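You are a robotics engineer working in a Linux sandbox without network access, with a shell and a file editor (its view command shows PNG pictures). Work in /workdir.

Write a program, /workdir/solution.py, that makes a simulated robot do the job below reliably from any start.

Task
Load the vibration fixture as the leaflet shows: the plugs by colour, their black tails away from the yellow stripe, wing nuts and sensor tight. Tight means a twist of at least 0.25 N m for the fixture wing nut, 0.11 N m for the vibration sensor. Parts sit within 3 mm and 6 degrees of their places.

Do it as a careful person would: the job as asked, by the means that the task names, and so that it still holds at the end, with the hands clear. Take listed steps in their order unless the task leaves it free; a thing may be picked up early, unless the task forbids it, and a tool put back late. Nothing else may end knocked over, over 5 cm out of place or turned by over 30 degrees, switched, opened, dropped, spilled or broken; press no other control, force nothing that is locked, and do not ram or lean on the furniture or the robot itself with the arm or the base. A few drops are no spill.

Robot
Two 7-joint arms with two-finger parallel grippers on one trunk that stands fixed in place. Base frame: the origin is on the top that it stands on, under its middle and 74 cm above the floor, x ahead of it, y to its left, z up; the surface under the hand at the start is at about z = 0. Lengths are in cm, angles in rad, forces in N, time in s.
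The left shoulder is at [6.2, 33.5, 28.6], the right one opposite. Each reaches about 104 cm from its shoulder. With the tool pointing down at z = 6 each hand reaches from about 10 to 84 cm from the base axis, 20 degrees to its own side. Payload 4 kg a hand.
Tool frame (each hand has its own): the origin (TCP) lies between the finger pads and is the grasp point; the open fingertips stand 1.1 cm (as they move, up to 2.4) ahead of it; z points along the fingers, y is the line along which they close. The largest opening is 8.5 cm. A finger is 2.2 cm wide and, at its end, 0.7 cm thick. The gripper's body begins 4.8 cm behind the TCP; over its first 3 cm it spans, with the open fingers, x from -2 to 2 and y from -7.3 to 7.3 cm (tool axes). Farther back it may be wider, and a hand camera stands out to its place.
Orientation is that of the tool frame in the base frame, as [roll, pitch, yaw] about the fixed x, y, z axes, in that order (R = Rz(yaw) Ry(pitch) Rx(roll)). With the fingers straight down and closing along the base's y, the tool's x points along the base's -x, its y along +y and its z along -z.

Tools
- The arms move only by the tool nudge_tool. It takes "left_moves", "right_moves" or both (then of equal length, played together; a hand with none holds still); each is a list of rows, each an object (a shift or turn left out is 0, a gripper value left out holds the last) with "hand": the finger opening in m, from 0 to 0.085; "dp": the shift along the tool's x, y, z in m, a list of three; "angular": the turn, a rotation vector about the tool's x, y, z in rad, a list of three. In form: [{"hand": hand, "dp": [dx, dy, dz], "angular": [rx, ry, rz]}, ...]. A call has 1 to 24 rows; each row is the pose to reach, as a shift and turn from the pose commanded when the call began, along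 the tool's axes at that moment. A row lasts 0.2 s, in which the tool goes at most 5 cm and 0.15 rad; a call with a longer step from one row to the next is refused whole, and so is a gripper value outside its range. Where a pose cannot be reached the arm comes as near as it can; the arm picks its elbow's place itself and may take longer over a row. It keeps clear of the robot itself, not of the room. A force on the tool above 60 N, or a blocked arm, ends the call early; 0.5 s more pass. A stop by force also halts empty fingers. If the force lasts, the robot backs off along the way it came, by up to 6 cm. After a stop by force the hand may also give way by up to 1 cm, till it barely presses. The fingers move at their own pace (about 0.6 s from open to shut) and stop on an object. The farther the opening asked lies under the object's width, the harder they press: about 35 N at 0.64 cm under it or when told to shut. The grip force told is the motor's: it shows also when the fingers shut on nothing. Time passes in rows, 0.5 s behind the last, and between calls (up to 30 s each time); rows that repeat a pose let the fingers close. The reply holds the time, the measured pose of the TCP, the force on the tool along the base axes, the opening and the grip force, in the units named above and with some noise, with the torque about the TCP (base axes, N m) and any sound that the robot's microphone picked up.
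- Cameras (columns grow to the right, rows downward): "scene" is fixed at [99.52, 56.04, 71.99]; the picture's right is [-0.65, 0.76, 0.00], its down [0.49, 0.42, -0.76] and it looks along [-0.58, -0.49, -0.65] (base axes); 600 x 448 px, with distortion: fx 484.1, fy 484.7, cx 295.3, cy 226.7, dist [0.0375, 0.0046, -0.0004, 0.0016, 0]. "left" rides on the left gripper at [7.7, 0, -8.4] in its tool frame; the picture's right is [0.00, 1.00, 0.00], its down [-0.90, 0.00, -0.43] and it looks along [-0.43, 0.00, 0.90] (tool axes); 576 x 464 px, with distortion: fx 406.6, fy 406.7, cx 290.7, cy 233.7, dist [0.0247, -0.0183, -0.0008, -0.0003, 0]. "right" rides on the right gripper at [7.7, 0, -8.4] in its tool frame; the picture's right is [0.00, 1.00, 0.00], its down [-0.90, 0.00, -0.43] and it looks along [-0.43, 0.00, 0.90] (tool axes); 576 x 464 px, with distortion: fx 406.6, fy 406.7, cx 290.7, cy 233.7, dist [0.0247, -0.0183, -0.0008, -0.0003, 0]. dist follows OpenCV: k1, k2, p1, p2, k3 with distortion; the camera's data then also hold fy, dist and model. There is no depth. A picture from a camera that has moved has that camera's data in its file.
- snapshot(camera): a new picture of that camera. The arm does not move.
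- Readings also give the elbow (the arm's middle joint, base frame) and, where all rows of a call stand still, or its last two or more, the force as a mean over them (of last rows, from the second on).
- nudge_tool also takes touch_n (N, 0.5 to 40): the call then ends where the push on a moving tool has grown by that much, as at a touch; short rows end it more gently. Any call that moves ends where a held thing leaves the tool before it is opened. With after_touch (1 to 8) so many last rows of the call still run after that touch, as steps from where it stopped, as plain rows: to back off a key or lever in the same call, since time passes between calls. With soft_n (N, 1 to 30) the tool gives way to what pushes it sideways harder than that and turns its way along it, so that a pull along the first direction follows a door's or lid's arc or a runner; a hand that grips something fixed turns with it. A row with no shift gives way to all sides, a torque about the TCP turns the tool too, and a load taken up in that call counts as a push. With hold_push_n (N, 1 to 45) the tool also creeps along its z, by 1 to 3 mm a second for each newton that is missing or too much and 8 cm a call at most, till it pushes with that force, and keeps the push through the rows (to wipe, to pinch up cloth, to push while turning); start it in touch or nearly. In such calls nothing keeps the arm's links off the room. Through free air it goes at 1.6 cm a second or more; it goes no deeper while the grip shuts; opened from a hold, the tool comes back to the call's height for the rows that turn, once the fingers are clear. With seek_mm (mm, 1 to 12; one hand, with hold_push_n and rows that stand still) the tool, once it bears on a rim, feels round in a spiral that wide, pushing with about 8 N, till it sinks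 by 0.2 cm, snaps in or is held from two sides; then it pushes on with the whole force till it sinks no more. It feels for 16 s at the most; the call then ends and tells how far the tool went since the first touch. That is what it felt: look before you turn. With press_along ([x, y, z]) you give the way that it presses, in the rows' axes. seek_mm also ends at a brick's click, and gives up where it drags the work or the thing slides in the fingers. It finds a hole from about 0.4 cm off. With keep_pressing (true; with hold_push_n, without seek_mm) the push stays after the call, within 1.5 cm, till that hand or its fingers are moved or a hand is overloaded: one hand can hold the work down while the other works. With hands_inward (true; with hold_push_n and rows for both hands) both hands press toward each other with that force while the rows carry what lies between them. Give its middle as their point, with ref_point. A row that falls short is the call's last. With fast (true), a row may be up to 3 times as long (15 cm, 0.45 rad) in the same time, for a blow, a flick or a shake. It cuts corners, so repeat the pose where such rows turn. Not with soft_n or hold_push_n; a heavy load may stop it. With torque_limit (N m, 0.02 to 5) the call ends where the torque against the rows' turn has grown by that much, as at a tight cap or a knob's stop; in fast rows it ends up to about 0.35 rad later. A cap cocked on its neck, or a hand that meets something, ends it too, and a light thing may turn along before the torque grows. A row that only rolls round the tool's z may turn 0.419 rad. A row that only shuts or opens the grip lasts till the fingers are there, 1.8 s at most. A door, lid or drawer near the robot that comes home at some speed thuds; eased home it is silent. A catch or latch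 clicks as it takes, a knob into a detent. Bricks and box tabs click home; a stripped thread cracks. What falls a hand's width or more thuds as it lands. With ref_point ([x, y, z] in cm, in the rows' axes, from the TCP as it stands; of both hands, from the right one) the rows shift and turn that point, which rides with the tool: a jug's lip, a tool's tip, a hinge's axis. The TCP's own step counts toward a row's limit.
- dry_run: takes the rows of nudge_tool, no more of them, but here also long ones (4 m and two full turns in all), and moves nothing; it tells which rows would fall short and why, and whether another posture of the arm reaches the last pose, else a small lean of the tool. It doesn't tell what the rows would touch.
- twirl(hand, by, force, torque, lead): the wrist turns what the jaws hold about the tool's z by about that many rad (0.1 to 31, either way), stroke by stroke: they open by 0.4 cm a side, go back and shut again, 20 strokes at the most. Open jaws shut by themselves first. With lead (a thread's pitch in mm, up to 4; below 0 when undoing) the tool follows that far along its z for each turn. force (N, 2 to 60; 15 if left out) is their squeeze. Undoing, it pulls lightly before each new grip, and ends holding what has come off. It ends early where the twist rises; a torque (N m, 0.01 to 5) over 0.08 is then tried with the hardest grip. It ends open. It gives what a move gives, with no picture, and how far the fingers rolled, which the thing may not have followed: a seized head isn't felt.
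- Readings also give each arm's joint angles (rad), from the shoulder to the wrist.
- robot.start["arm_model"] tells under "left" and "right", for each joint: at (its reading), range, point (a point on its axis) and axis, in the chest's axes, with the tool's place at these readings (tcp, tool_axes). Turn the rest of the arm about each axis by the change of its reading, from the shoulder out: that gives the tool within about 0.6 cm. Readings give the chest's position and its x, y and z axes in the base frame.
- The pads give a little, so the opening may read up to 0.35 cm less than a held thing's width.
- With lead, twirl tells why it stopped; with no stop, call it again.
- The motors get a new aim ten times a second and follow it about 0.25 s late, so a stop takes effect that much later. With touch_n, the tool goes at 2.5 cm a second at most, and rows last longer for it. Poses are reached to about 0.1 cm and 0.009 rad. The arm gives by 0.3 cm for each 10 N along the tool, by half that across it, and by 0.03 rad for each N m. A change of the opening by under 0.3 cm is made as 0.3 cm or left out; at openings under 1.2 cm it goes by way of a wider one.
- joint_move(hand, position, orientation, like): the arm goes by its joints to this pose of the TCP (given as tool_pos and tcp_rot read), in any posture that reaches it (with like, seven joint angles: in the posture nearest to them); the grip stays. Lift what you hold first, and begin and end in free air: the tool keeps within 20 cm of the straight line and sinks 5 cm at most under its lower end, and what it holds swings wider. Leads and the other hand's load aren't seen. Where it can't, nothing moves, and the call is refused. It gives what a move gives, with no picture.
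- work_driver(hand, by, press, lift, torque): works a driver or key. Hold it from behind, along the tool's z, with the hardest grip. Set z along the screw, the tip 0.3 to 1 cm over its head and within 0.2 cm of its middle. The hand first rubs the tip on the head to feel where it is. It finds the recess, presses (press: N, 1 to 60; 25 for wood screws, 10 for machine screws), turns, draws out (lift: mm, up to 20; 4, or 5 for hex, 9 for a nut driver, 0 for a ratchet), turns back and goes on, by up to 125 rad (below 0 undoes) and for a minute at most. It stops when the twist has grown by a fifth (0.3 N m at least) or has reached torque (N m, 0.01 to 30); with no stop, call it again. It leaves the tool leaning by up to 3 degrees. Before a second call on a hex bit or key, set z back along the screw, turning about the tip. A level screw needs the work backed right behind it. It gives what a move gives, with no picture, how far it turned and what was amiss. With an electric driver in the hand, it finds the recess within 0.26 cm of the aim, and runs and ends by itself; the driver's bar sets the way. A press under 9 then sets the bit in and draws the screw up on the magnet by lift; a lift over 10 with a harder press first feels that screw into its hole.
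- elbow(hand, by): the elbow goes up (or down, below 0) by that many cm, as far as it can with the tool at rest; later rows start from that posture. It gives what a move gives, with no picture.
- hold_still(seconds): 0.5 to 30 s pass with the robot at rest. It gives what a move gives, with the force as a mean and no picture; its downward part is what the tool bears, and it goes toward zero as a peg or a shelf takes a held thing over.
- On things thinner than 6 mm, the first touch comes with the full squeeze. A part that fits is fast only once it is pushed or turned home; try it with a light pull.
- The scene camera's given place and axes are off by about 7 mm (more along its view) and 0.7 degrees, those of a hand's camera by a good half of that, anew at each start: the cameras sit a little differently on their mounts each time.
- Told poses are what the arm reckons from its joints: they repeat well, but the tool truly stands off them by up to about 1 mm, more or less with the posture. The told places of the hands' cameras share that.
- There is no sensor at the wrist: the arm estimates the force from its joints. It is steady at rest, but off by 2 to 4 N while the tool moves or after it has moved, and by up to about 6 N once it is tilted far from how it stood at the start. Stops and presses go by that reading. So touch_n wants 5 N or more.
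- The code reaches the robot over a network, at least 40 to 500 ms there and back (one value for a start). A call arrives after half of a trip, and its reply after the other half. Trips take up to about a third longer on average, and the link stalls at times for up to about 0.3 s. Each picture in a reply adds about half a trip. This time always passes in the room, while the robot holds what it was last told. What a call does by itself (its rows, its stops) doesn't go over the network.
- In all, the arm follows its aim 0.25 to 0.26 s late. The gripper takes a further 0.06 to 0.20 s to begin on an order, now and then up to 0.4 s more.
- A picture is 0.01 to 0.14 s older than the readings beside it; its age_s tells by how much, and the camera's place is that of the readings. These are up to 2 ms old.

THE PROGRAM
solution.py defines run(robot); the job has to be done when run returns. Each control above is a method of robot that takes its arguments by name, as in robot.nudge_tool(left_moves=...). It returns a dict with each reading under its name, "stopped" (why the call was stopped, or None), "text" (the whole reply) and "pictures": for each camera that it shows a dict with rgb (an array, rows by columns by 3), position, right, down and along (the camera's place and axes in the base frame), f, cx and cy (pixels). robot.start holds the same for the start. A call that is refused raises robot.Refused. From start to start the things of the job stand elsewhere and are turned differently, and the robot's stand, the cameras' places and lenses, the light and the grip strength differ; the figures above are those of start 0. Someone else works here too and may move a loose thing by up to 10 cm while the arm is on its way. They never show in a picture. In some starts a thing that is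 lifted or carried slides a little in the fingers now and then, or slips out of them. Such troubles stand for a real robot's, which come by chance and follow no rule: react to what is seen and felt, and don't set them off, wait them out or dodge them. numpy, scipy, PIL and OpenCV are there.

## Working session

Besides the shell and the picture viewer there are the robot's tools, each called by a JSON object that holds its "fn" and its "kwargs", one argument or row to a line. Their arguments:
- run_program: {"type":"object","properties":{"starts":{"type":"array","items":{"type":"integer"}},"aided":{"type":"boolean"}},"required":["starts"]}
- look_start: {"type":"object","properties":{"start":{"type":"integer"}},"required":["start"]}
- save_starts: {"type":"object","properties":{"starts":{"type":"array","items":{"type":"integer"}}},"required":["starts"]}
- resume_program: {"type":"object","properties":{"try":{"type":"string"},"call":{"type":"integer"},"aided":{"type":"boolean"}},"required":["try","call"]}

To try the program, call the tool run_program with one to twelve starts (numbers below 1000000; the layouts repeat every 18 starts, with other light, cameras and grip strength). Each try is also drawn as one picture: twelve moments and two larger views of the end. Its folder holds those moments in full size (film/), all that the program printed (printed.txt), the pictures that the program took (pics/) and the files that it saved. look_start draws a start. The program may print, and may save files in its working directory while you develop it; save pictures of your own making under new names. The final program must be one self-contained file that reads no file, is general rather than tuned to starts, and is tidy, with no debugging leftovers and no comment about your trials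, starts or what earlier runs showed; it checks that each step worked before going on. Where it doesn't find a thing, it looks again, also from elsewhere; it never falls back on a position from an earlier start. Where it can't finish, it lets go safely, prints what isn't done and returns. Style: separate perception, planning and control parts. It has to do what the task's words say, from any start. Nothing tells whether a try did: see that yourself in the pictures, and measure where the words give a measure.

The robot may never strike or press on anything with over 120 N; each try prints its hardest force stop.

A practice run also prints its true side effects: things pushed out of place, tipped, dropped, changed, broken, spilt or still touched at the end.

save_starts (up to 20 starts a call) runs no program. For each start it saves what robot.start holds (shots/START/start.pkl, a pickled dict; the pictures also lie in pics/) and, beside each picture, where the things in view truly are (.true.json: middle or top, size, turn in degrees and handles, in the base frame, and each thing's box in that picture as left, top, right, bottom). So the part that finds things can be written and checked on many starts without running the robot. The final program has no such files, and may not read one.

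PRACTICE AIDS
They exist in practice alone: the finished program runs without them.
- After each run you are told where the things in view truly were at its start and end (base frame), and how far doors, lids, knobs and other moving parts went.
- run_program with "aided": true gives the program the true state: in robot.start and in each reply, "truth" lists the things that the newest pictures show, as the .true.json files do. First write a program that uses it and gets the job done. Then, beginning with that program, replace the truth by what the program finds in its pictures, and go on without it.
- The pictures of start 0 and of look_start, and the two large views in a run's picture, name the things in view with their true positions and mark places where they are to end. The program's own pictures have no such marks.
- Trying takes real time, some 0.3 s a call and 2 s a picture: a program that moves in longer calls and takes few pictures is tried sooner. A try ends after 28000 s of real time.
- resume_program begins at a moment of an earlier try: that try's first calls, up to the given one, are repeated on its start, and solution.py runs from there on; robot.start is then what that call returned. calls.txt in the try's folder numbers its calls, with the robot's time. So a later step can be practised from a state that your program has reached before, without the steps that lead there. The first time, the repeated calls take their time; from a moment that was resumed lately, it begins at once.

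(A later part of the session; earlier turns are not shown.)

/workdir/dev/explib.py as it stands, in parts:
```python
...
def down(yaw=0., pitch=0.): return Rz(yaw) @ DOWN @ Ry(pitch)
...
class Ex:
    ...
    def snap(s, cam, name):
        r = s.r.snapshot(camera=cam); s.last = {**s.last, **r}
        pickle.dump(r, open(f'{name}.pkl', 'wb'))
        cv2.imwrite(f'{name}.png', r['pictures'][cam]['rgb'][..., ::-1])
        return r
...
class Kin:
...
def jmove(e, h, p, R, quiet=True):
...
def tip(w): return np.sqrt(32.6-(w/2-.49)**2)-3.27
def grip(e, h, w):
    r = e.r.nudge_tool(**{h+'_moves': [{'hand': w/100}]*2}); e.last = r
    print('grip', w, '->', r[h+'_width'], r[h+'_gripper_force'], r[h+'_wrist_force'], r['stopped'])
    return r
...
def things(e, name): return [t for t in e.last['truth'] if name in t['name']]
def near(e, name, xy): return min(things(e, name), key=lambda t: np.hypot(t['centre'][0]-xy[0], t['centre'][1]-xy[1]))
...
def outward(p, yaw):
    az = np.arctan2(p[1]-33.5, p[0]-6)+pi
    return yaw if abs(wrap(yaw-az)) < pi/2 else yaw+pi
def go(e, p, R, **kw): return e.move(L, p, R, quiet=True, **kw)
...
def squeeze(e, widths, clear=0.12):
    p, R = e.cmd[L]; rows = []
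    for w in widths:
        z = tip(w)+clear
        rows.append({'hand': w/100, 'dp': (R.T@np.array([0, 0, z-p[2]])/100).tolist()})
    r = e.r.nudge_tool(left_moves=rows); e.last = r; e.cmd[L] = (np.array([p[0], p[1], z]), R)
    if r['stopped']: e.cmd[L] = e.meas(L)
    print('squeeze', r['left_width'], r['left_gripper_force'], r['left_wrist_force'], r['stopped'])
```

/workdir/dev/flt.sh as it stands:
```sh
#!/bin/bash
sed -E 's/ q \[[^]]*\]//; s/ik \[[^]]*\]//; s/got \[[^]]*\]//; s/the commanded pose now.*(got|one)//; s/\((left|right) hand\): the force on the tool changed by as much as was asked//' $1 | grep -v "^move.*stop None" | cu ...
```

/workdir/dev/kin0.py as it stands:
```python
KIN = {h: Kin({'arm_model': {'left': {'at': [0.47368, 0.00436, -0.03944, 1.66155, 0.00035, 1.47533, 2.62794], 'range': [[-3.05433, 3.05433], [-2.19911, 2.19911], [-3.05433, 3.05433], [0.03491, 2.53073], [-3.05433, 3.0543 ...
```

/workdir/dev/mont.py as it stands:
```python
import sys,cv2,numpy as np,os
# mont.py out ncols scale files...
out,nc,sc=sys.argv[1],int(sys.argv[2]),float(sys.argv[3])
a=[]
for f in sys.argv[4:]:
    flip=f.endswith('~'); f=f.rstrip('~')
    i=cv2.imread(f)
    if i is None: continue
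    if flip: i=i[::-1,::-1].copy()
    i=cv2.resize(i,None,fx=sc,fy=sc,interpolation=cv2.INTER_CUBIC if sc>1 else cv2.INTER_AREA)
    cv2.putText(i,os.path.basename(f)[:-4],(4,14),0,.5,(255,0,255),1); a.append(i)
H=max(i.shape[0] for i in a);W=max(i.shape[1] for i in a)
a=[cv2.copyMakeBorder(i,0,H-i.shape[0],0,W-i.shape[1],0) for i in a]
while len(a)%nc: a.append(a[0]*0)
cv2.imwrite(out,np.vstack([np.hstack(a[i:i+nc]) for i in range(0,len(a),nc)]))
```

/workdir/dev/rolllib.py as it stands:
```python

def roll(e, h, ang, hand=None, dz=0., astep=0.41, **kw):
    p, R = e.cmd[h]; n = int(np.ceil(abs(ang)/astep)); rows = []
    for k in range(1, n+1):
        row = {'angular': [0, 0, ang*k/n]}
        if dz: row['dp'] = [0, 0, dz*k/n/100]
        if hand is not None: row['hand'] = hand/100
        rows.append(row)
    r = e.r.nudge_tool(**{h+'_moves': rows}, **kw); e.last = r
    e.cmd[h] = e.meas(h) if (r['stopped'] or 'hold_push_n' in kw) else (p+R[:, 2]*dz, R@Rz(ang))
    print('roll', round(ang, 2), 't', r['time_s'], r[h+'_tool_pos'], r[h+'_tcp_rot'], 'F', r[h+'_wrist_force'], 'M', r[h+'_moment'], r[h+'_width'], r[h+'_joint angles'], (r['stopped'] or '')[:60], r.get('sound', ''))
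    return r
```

```bash
cd /workdir; bash dev/flt.sh runs/014_start0/printed.txt 130 | grep -v "^move\|touch at" | head -30; cd runs/014_start0; python ../../dev/mont.py m.png 3 0.7 s_pre.png s_grip.png s_over.png s_touch.png s_t0.png s_b2.png; tail -3 calls.txt
```

```text
grip 4.6 -> 4.6 0.0 [0.4, -0.9, 0.5] None
jmove left [57.9 28.5 20.6]  0.0  err [ 0.   -0.03  0.05] t 555.5 None 6.4
{'name': 'vibration sensor', 'centre': [57.9, 28.5, 1.6], 'size': [1.9, 2.2, 3.2], 'yaw': 86.0, 'tilt': 0, 'foot_top_z': [0.0, 3.2
grip 0 -> 1.87 34.5 [-0.6, -1.0, -0.2] None
jmove left [45.  12.5 16.1]  0.0  err [ 0.01  0.   -0.04] t 567.6 None 8.2
{'name': 'clamp bar', 'centre': [45.0, 12.5, 9.6], 'size': [20.0, 3.2, 1.9], 'yaw': 2.0, 'tilt': 0, 'foot_top_z': [8.6, 10.5]}
off (0.4, 0)
   rest [45.4, 12.53, 13.07] [-1.0, 0.4, 1.2] [-0.07, -0.01, 0.11]
off (0.3, 0)
   rest [45.29, 12.44, 13.05] [0.5, -0.1, 0.6] [-0.03, 0.05, 0.04]
off (0.2, 0)
   rest [45.13, 12.45, 13.05] [0.0, -0.5, 2.2] [0.09, 0.25, 0.08]
off (0.1, 0)
   rest [44.97, 12.53, 12.66] [-2.0, -2.8, 1.8] [0.2, 0.17, 0.03]
off (0, 0.2)
   rest [45.07, 12.73, 13.16] [0.6, -1.0, 0.0] [0.24, 0.19, 0.12]
off (0, -0.2)
   rest [44.98, 12.3, 13.12] [-0.1, -0.7, 0.8] [0.13, 0.23, 0.09]
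off (-0.2, 0)
   rest [44.79, 12.54, 13.16] [-0.6, -0.6, 1.7] [0.11, 0.03, 0.04]
off (0, 0)
   rest [44.99, 12.49, 12.76] [0.8, 0.4, 1.1] [-0.06, 0.26, -0.03]
{'name': 'vibration sensor', 'centre': [45.0, 12.5, 11.7], 'size': [1.9, 2.2, 3.2], 'yaw': -178.0, 'tilt': 0, 'foot_top_z': [10.1,
roll 3.14 t 604.4 [45.0, 12.58, 12.69] [3.138, 0.003, -1.534] F [-0.5, 2.1, -0.2] M [0.01, 0.31, 0.13] 1.87 [-0.093, 0.724, -0.916
{'name': 'vibration sensor', 'centre': [45.0, 12.5, 11.7], 'size': [1.9, 2.2, 3.2], 'yaw': 2.0, 'tilt': 0, 'foot_top_z': [10.1, 13
grip 3.2 -> 3.2 0.0 [-1.3, -0.3, 2.0] None
roll -3.14 t 609.4 [45.0, 12.56, 12.75] [-3.138, -0.002, 1.613] F [0.5, -0.7, 0.7] M [0.04, 0.19, 0.17] 3.2 [1.26, 0.939, 1.401, 1
{'name': 'vibration sensor', 'centre': [45.0, 12.5, 11.7], 'size': [1.9, 2.2, 3.2], 'yaw': 2.0, 'tilt': 0, 'foot_top_z': [10.1, 13
grip 0 -> 1.87 34.9 [0.2, -0.3, 1.0] None
roll 3.14 t 614.8 [44.98, 12.53, 12.7] [-3.14, -0.002, -1.525] F [-1.0, 0.0, 0.1] M [0.09, 0.09, 0.06] 1.87 [0.035, 0.63, -0.675, 
371 628.6 s nudge_tool
372 628.6 s snapshot
373 629.9 s nudge_tool
```

View /workdir/runs/014_start0/m.png

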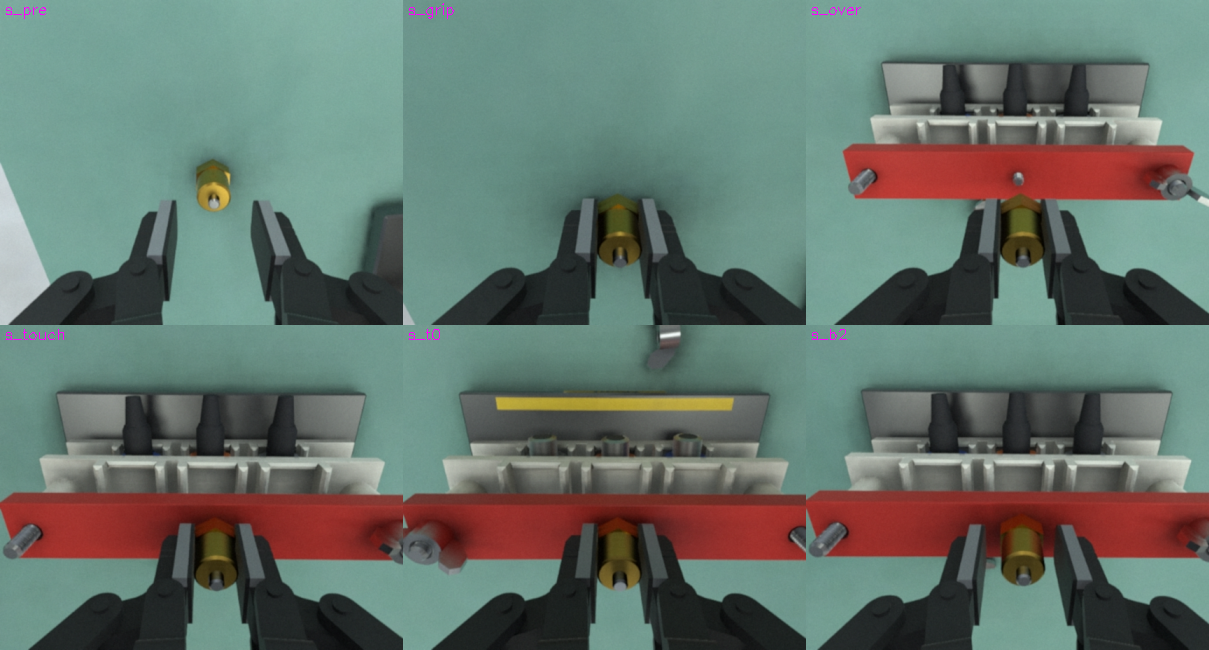

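```bash
cd /workdir; cat > dev/t5.py <<'EOF'

def run(robot):
    e = Ex(robot); e.kin = KIN; s = np.array([44.98, 12.5, 12.6]); e.cmd[L] = (e.cmd[L][0], down(pi+1.57+0.04)); hi = 0
    for i in range(8):
        for k in range(16):
            r = roll(e, L, pi/16) if i >= 1 else None
            if r is None: roll(e, L, pi, astep=0.3); break
            x = r['text'].split('stops so far')[1]
            if len(x) > 30: print(x)
            hi += r['left_moment'][2] > 0.4
            if hi > 7: e.snap(L, 'end'); print(near(e, 'sensor', s), near(e, 'base', s)); return
        grip(e, L, 3.2); roll(e, L, -pi); s[2] -= .03; go(e, s, e.cmd[L][1]); e.snap(L, f's_b{i}'); print(near(e, 'sensor', s)); grip(e, L, 0)
EOF
cat dev/explib.py dev/rolllib.py dev/t5.py dev/kin0.py > solution.py
```

```text
(no output)
```

{"fn": "resume_program", "kwargs": {
  "try": "014_start0",
  "call": 373,
  "aided": true
}}

```text
start 0: the program ran to its end; ended at 710 s after 82 calls; force stops 0; side effects: vf sensor is still touched; picture: runs/015_start0/film.png
truly, at the start (base frame, cm): fixture base middle [44.9, 12.6, 5.7], turned 3.0 degrees; plug saddle middle [68.0, 8.5, 1.8], turned -174.0 degrees; blue field plug middle [24.3, 7.6, 1.4], turned -169.0 degrees; orange field plug middle [17.7, 7.7, 1.4], turned 173.0 degrees; grey field plug middle [5.1, 10.7, 1.4], turned -65.0 degrees; plug saddle middle [65.0, 28.5, 1.8], turned 10.0 degrees; grey field plug middle [20.1, -6.2, 1.4], turned 179.0 degrees; blue field plug middle [9.8, -2.2, 1.4], turned 7.0 degrees; orange field plug middle [27.6, -6.8, 1.4], turned -169.0 degrees; clamp bar middle [66.5, -9.2, 1.0], turned -9.0 degrees; fixture wing nut middle [41.5, 2.2, 0.9], turned 146.0 degrees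; fixture wing nut middle [48.3, -6.2, 0.9], turned -21.0 degrees; vibration sensor middle [33.2, -4.1, 0.9], turned -84.0 degrees; leaflet middle [50.8, -26.5, 13.3], turned 180.0 degrees; patch chart middle [37.0, -50.1, 13.3], turned 0.0 degrees
truly, at the end (base frame, cm): fixture base middle [44.9, 12.6, 5.7], turned 2.0 degrees; plug saddle middle [44.9, 12.6, 3.2], turned -178.0 degrees; blue field plug middle [40.2, 13.6, 3.6], turned 3.0 degrees; orange field plug middle [17.7, 7.7, 1.4], turned 173.0 degrees; grey field plug middle [5.1, 10.7, 1.4], turned -65.0 degrees; plug saddle middle [44.9, 12.5, 6.8], turned 2.0 degrees; grey field plug middle [49.4, 14.0, 3.6], turned 4.0 degrees; blue field plug middle [9.8, -2.2, 1.4], turned 7.0 degrees; orange field plug middle [44.8, 13.8, 3.6], turned 3.0 degrees; clamp bar middle [45.0, 12.5, 9.6], turned 2.0 degrees; fixture wing nut middle [42.4, 3.6, 0.8], turned 99.0 degrees; fixture wing nut middle [53.7, 12.9, 10.9], turned -17.0 degrees; vibration sensor middle [45.0, 12.5, 11.4], turned -178.0 degrees; patch chart middle [37.0, -50.1, 13.3], turned 0.0 degrees; leaflet middle [50.8, -26.5, 13.3], turned 180.0 degrees
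 12.48] err [-0.1  -0.04  0.03] [ 0.005 -0.003 -0.001] F [0.1, -0.6, 1.1] w 3.25 q [1.279, 1.18, 1.681, 1.827, -1.166, 1.578, -1.042] t 698.3 stop None [] 0.5
{'name': 'vibration sensor', 'centre': [45.0, 12.5, 11.4], 'size': [1.9, 2.2, 3.2], 'yaw': -178.0, 'tilt': 0, 'foot_top_z': [9.8, 13.1]}
grip 0 -> 1.87 35.4 [3.4, -0.6, 1.7] None
roll 0.2 t 700.6 [44.95, 12.54, 12.52] [3.141, 0.004, 1.428] F [2.6, 0.4, 1.7] M [0.08, 0.06, 0.51] 2.03 [1.283, 1.154, 1.653, 1.831, -1.15, 1.541, -0.869]  
roll 0.2 t 701.4 [44.97, 12.49, 12.5] [3.138, 0.0, 1.227] F [2.0, -0.1, 0.7] M [0.15, 0.01, 0.28] 2.16 [1.286, 1.14, 1.637, 1.833, -1.14, 1.52, -0.677]  
roll 0.2 t 702.2 [44.95, 12.45, 12.49] [-3.138, -0.002, 1.023] F [-0.1, -0.2, 2.4] M [-0.04, 0.07, 0.16] 2.21 [1.286, 1.11, 1.6, 1.826, -1.114, 1.487, -0.496]  
roll 0.2 t 703.0 [44.94, 12.46, 12.48] [-3.136, 0.0, 0.82] F [0.3, -0.5, 1.7] M [0.18, 0.31, -0.15] 2.13 [1.285, 1.091, 1.578, 1.824, -1.098, 1.464, -0.305]  
roll 0.2 t 703.9 [44.92, 12.49, 12.47] [3.14, 0.002, 0.625] F [0.5, 0.3, 0.8] M [0.0, 0.29, -0.07] 1.92 [1.283, 1.068, 1.555, 1.831, -1.087, 1.435, -0.115]  
roll 0.2 t 704.6 [44.95, 12.52, 12.47] [-3.142, 0.002, 0.449] F [0.9, -0.6, 1.1] M [0.1, 0.1, 0.49] 2.0 [1.279, 1.04, 1.52, 1.829, -1.063, 1.4, 0.042]  
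roll 0.2 t 705.5 [44.95, 12.52, 12.46] [-3.14, 0.002, 0.246] F [0.5, -1.7, 1.4] M [0.14, 0.09, 0.41] 2.13 [1.278, 1.021, 1.496, 1.827, -1.045, 1.377, 0.23]  
roll 0.2 t 706.3 [44.91, 12.53, 12.44] [-3.138, 0.004, 0.047] F [0.3, 1.3, 0.6] M [-0.07, 0.04, 0.21] 2.21 [1.272, 0.988, 1.456, 1.827, -1.016, 1.339, 0.405]  
roll 0.2 t 707.2 [44.94, 12.55, 12.43] [3.138, 0.002, -0.159] F [-0.3, 1.5, 0.6] M [0.17, -0.15, -0.1] 2.16 [1.265, 0.963, 1.426, 1.831, -1.0, 1.311, 0.6]  
roll 0.2 t 708.0 [44.86, 12.61, 12.42] [3.14, 0.009, -0.354] F [-1.6, 2.5, 0.6] M [0.18, 0.08, -0.29] 2.0 [1.255, 0.932, 1.381, 1.824, -0.965, 1.278, 0.768]  
roll 0.2 t 708.8 [44.93, 12.54, 12.44] [-3.142, 0.004, -0.53] F [0.7, 1.7, 0.7] M [0.26, 0.09, 0.58] 1.92 [1.253, 0.915, 1.361, 1.827, -0.951, 1.255, 0.93]  
roll 0.2 t 709.6 [44.98, 12.51, 12.43] [3.14, -0.002, -0.733] F [1.3, 1.6, 1.4] M [0.01, 0.09, 0.51] 2.13 [1.239, 0.878, 1.312, 1.831, -0.923, 1.21, 1.108]  
{'name': 'vibration sensor', 'centre': [45.0, 12.5, 11.5], 'size': [1.9, 2.2, 3.2], 'yaw': -178.0, 'tilt': 0, 'foot_top_z': [9.8, 13.1]} {'name': 'fixture base', 'centre': [44.9, 12.6, 5.7], 'size': [21.0, 11.0, 11.5], 'yaw': 2.0, 'tilt': 0, 'foot_top_z': [0.0, 11.5]}
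```

```bash
cd /workdir; grep -v "^move\|^grip" runs/015_start0/printed.txt | sed -E 's/roll 0.2 t [0-9.]+ .* M \[[^,]*,[^,]*, ([^]]*)\] ([0-9.]+).*/\1(\2)/' | tr '\n' ' ' | sed "s/{'name'/\n&/g" | cut -c1-700
```

```text
roll 3.14 t 631.2 [45.0, 12.58, 12.78] [3.14, 0.002, -1.538] F [-1.5, 4.0, 1.2] M [-0.09, 0.01, 0.13] 1.87 [0.049, 0.623, -0.653, 1.775, 0.468, 0.906, 0.63]   roll -3.14 t 635.3 [44.97, 12.38, 12.92] [3.14, 0.003, 1.613] F [0.2, 0.3, -0.2] M [0.05, 0.07, -0.02] 3.2 [1.244, 0.867, 1.314, 1.824, -0.911, 1.213, -1.251]   
{'name': 'vibration sensor', 'centre': [45.0, 12.5, 11.5], 'size': [1.9, 2.2, 3.2], 'yaw': -178.0, 'tilt': 0, 'foot_top_z': [9.9, 13.1]} 0.06(1.87) 0.04(1.87) 0.24(1.87) 0.02(1.87) 0.17(1.87) 0.16(1.87) 0.23(1.87) 0.19(1.87) 0.19(1.87) 0.0(1.87) 0.03(1.87) 0.12(1.87) 0.15(1.87) 0.03(1.87) 0.21(1.87) 0.2(1.87) roll -3.14 t 655.1 [45.0, 12.53, 12.56] [3.141, 0.0, 1.616] F [0.4, 0.8, 0.9] M [0.12, 0.16, 0.17] 3.2 [1.283, 1.103, 1.595, 1.827, -1.11, 1.477, -1.087]   
{'name': 'vibration sensor', 'centre': [45.0, 12.5, 11.5], 'size': [1.9, 2.2, 3.2], 'yaw': 2.0, 'tilt': 0, 'foot_top_z': [9.9, 13.1]} 0.06(1.87) -0.06(1.87) 0.15(1.87) 0.07(1.87) 0.02(1.87) 0.08(1.87) 0.06(1.87) -0.05(1.87) -0.13(1.87) 0.2(1.87) 0.04(1.87) 0.15(1.87) 0.19(1.87) 0.15(1.87) 0.21(1.87) 0.2(1.92) roll -3.14 t 675.5 [44.98, 12.5, 12.58] [-3.138, 0.002, 1.615] F [0.3, -0.3, -0.4] M [0.08, 0.09, 0.07] 3.25 [1.281, 1.164, 1.665, 1.827, -1.154, 1.557, -1.052]   
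{'name': 'vibration sensor', 'centre': [45.0, 12.5, 11.4], 'size': [1.9, 2.2, 3.2], 'yaw': -177.0, 'tilt': 0, 'foot_top_z': [9.8, 13.1]} 0.54(2.08) 0.24(2.16) 0.18(2.21) 0.02(2.13) -0.03(1.92) 0.54(2.0) 0.39(2.13) 0.21(2.21) 0.0(2.16) -0.11(2.0) 0.6(1.92) 0.32(2.13) 0.22(2.21) -0.06(2.16) -0.12(2.08) 0.09(1.87) roll -3.14 t 697.5 [44.88, 12.46, 12.52] [3.14, -0.002, 1.613] F [-0.5, -0.3, 1.9] M [-0.06, -0.01, 0.21] 3.25 [1.286, 1.183, 1.686, 1.831, -1.168, 1.574, -1.044]   
{'name': 'vibration sensor', 'centre': [45.0, 12.5, 11.4], 'size': [1.9, 2.2, 3.2], 'yaw': -178.0, 'tilt': 0, 'foot_top_z': [9.8, 13.1]} 0.51(2.03) 0.28(2.16) 0.16(2.21) -0.15(2.13) -0.07(1.92) 0.49(2.0) 0.41(2.13) 0.21(2.21) -0.1(2.16) -0.29(2.0) 0.58(1.92) 0.51(2.13) 
{'name': 'vibration sensor', 'centre': [45.0, 12.5, 11.5], 'size': [1.9, 2.2, 3.2], 'yaw': -178.0, 'tilt': 0, 'foot_top_z': [9.8, 13.1]} 
{'name': 'fixture base', 'centre': [44.9, 12.6, 5.7], 'size': [21.0, 11.0, 11.5], 'yaw': 2.0, 'tilt': 0, 'foot_top_z': [0.0, 11.5]} 
```

```bash
cd /workdir; sed -i 's/r = e.r.nudge_tool(left_moves=rows); e.last = r; e.cmd\[L\]/r = e.r.nudge_tool(**{L+"_moves": rows}); e.last = r; e.cmd[L]/; s/print(.squeeze., r\[.left_width.\], r\[.left_gripper_force.\], r\[.left_wrist_force.\], r\[.stopped.\])/print("squeeze", r[L+"_width"], r[L+"_gripper_force"], r[L+"_wrist_force"], r["stopped"])/; s/az = np.arctan2(p\[1\]-33.5, p\[0\]-6)+pi/az = np.arctan2(p[1]-(33.5 if L == "left" else -33.5), p[0]-6)+pi/' dev/explib.py
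cat > dev/t6.py <<'EOF'

def run(robot):
    global L
    e = Ex(robot); e.kin = {h: Kin(robot.start, h) for h in ('left', 'right')}
    nuts = things(e, 'nut'); t0 = time.time()
    jmove(e, 'left', np.array([25, 50, 42.]), down(pi+1.0)); L = 'right'
    for n, t in enumerate(nuts):
        for attempt in range(3):
            if t['tilt'] < 10: break
            a = np.radians(t['yaw']-90); u = np.array([np.cos(a), np.sin(a), 0]); v = np.cross(Z, u); foot = np.array([*t['centre'][:2], 0])-u
            p = foot+0.9*u+0.4*v+[0, 0, tip(5.6)+0.12]; R = down(outward(p, a))
            if attempt == 0: jmove(e, L, p+[0, 0, 30], R)
            go(e, p+[0, 0, 5], R, hand=5.6); e.snap(L, f'n{n}_{attempt}a'); t2 = near(e, 'nut', p); print('NUT before', t2)
            if np.hypot(*(np.array(t2['centre'])-t['centre'])[:2]) > 0.3: t = t2; continue
            go(e, p, R)
            squeeze(e, [w for w in [5.0, 4.4, 4.0, 3.6, 3.2, 2.8, 2.45, 2.1] for _ in range(3)])
            e.snap(L, f'n{n}_{attempt}b')
            squeeze(e, [3, 4.5], 0.3); go(e, p+[0, 0, 5], R); e.snap(L, f'n{n}_{attempt}c'); t = near(e, 'nut', p); print('NUT after', t, 'moved along u, v', np.round((np.array(t['centre'])-foot)@u, 1), np.round((np.array(t['centre'])-foot)@v, 1))
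        go(e, e.cmd[L][0]*[1, 1, 0]+[0, 0, 33], e.cmd[L][1])
    r = robot.dry_run(right_moves=[{'dp': [0, 0, .1]}, {'dp': [.6, 0, .1]}, {'dp': [-.35, 0.2, .28]}, {'dp': [0, 0, 0], 'angular': [0, 0, 3.0]}]); print(r)
    print('real', time.time()-t0)
EOF
cat dev/explib.py dev/t6.py > solution.py
```

```text
(no output)
```

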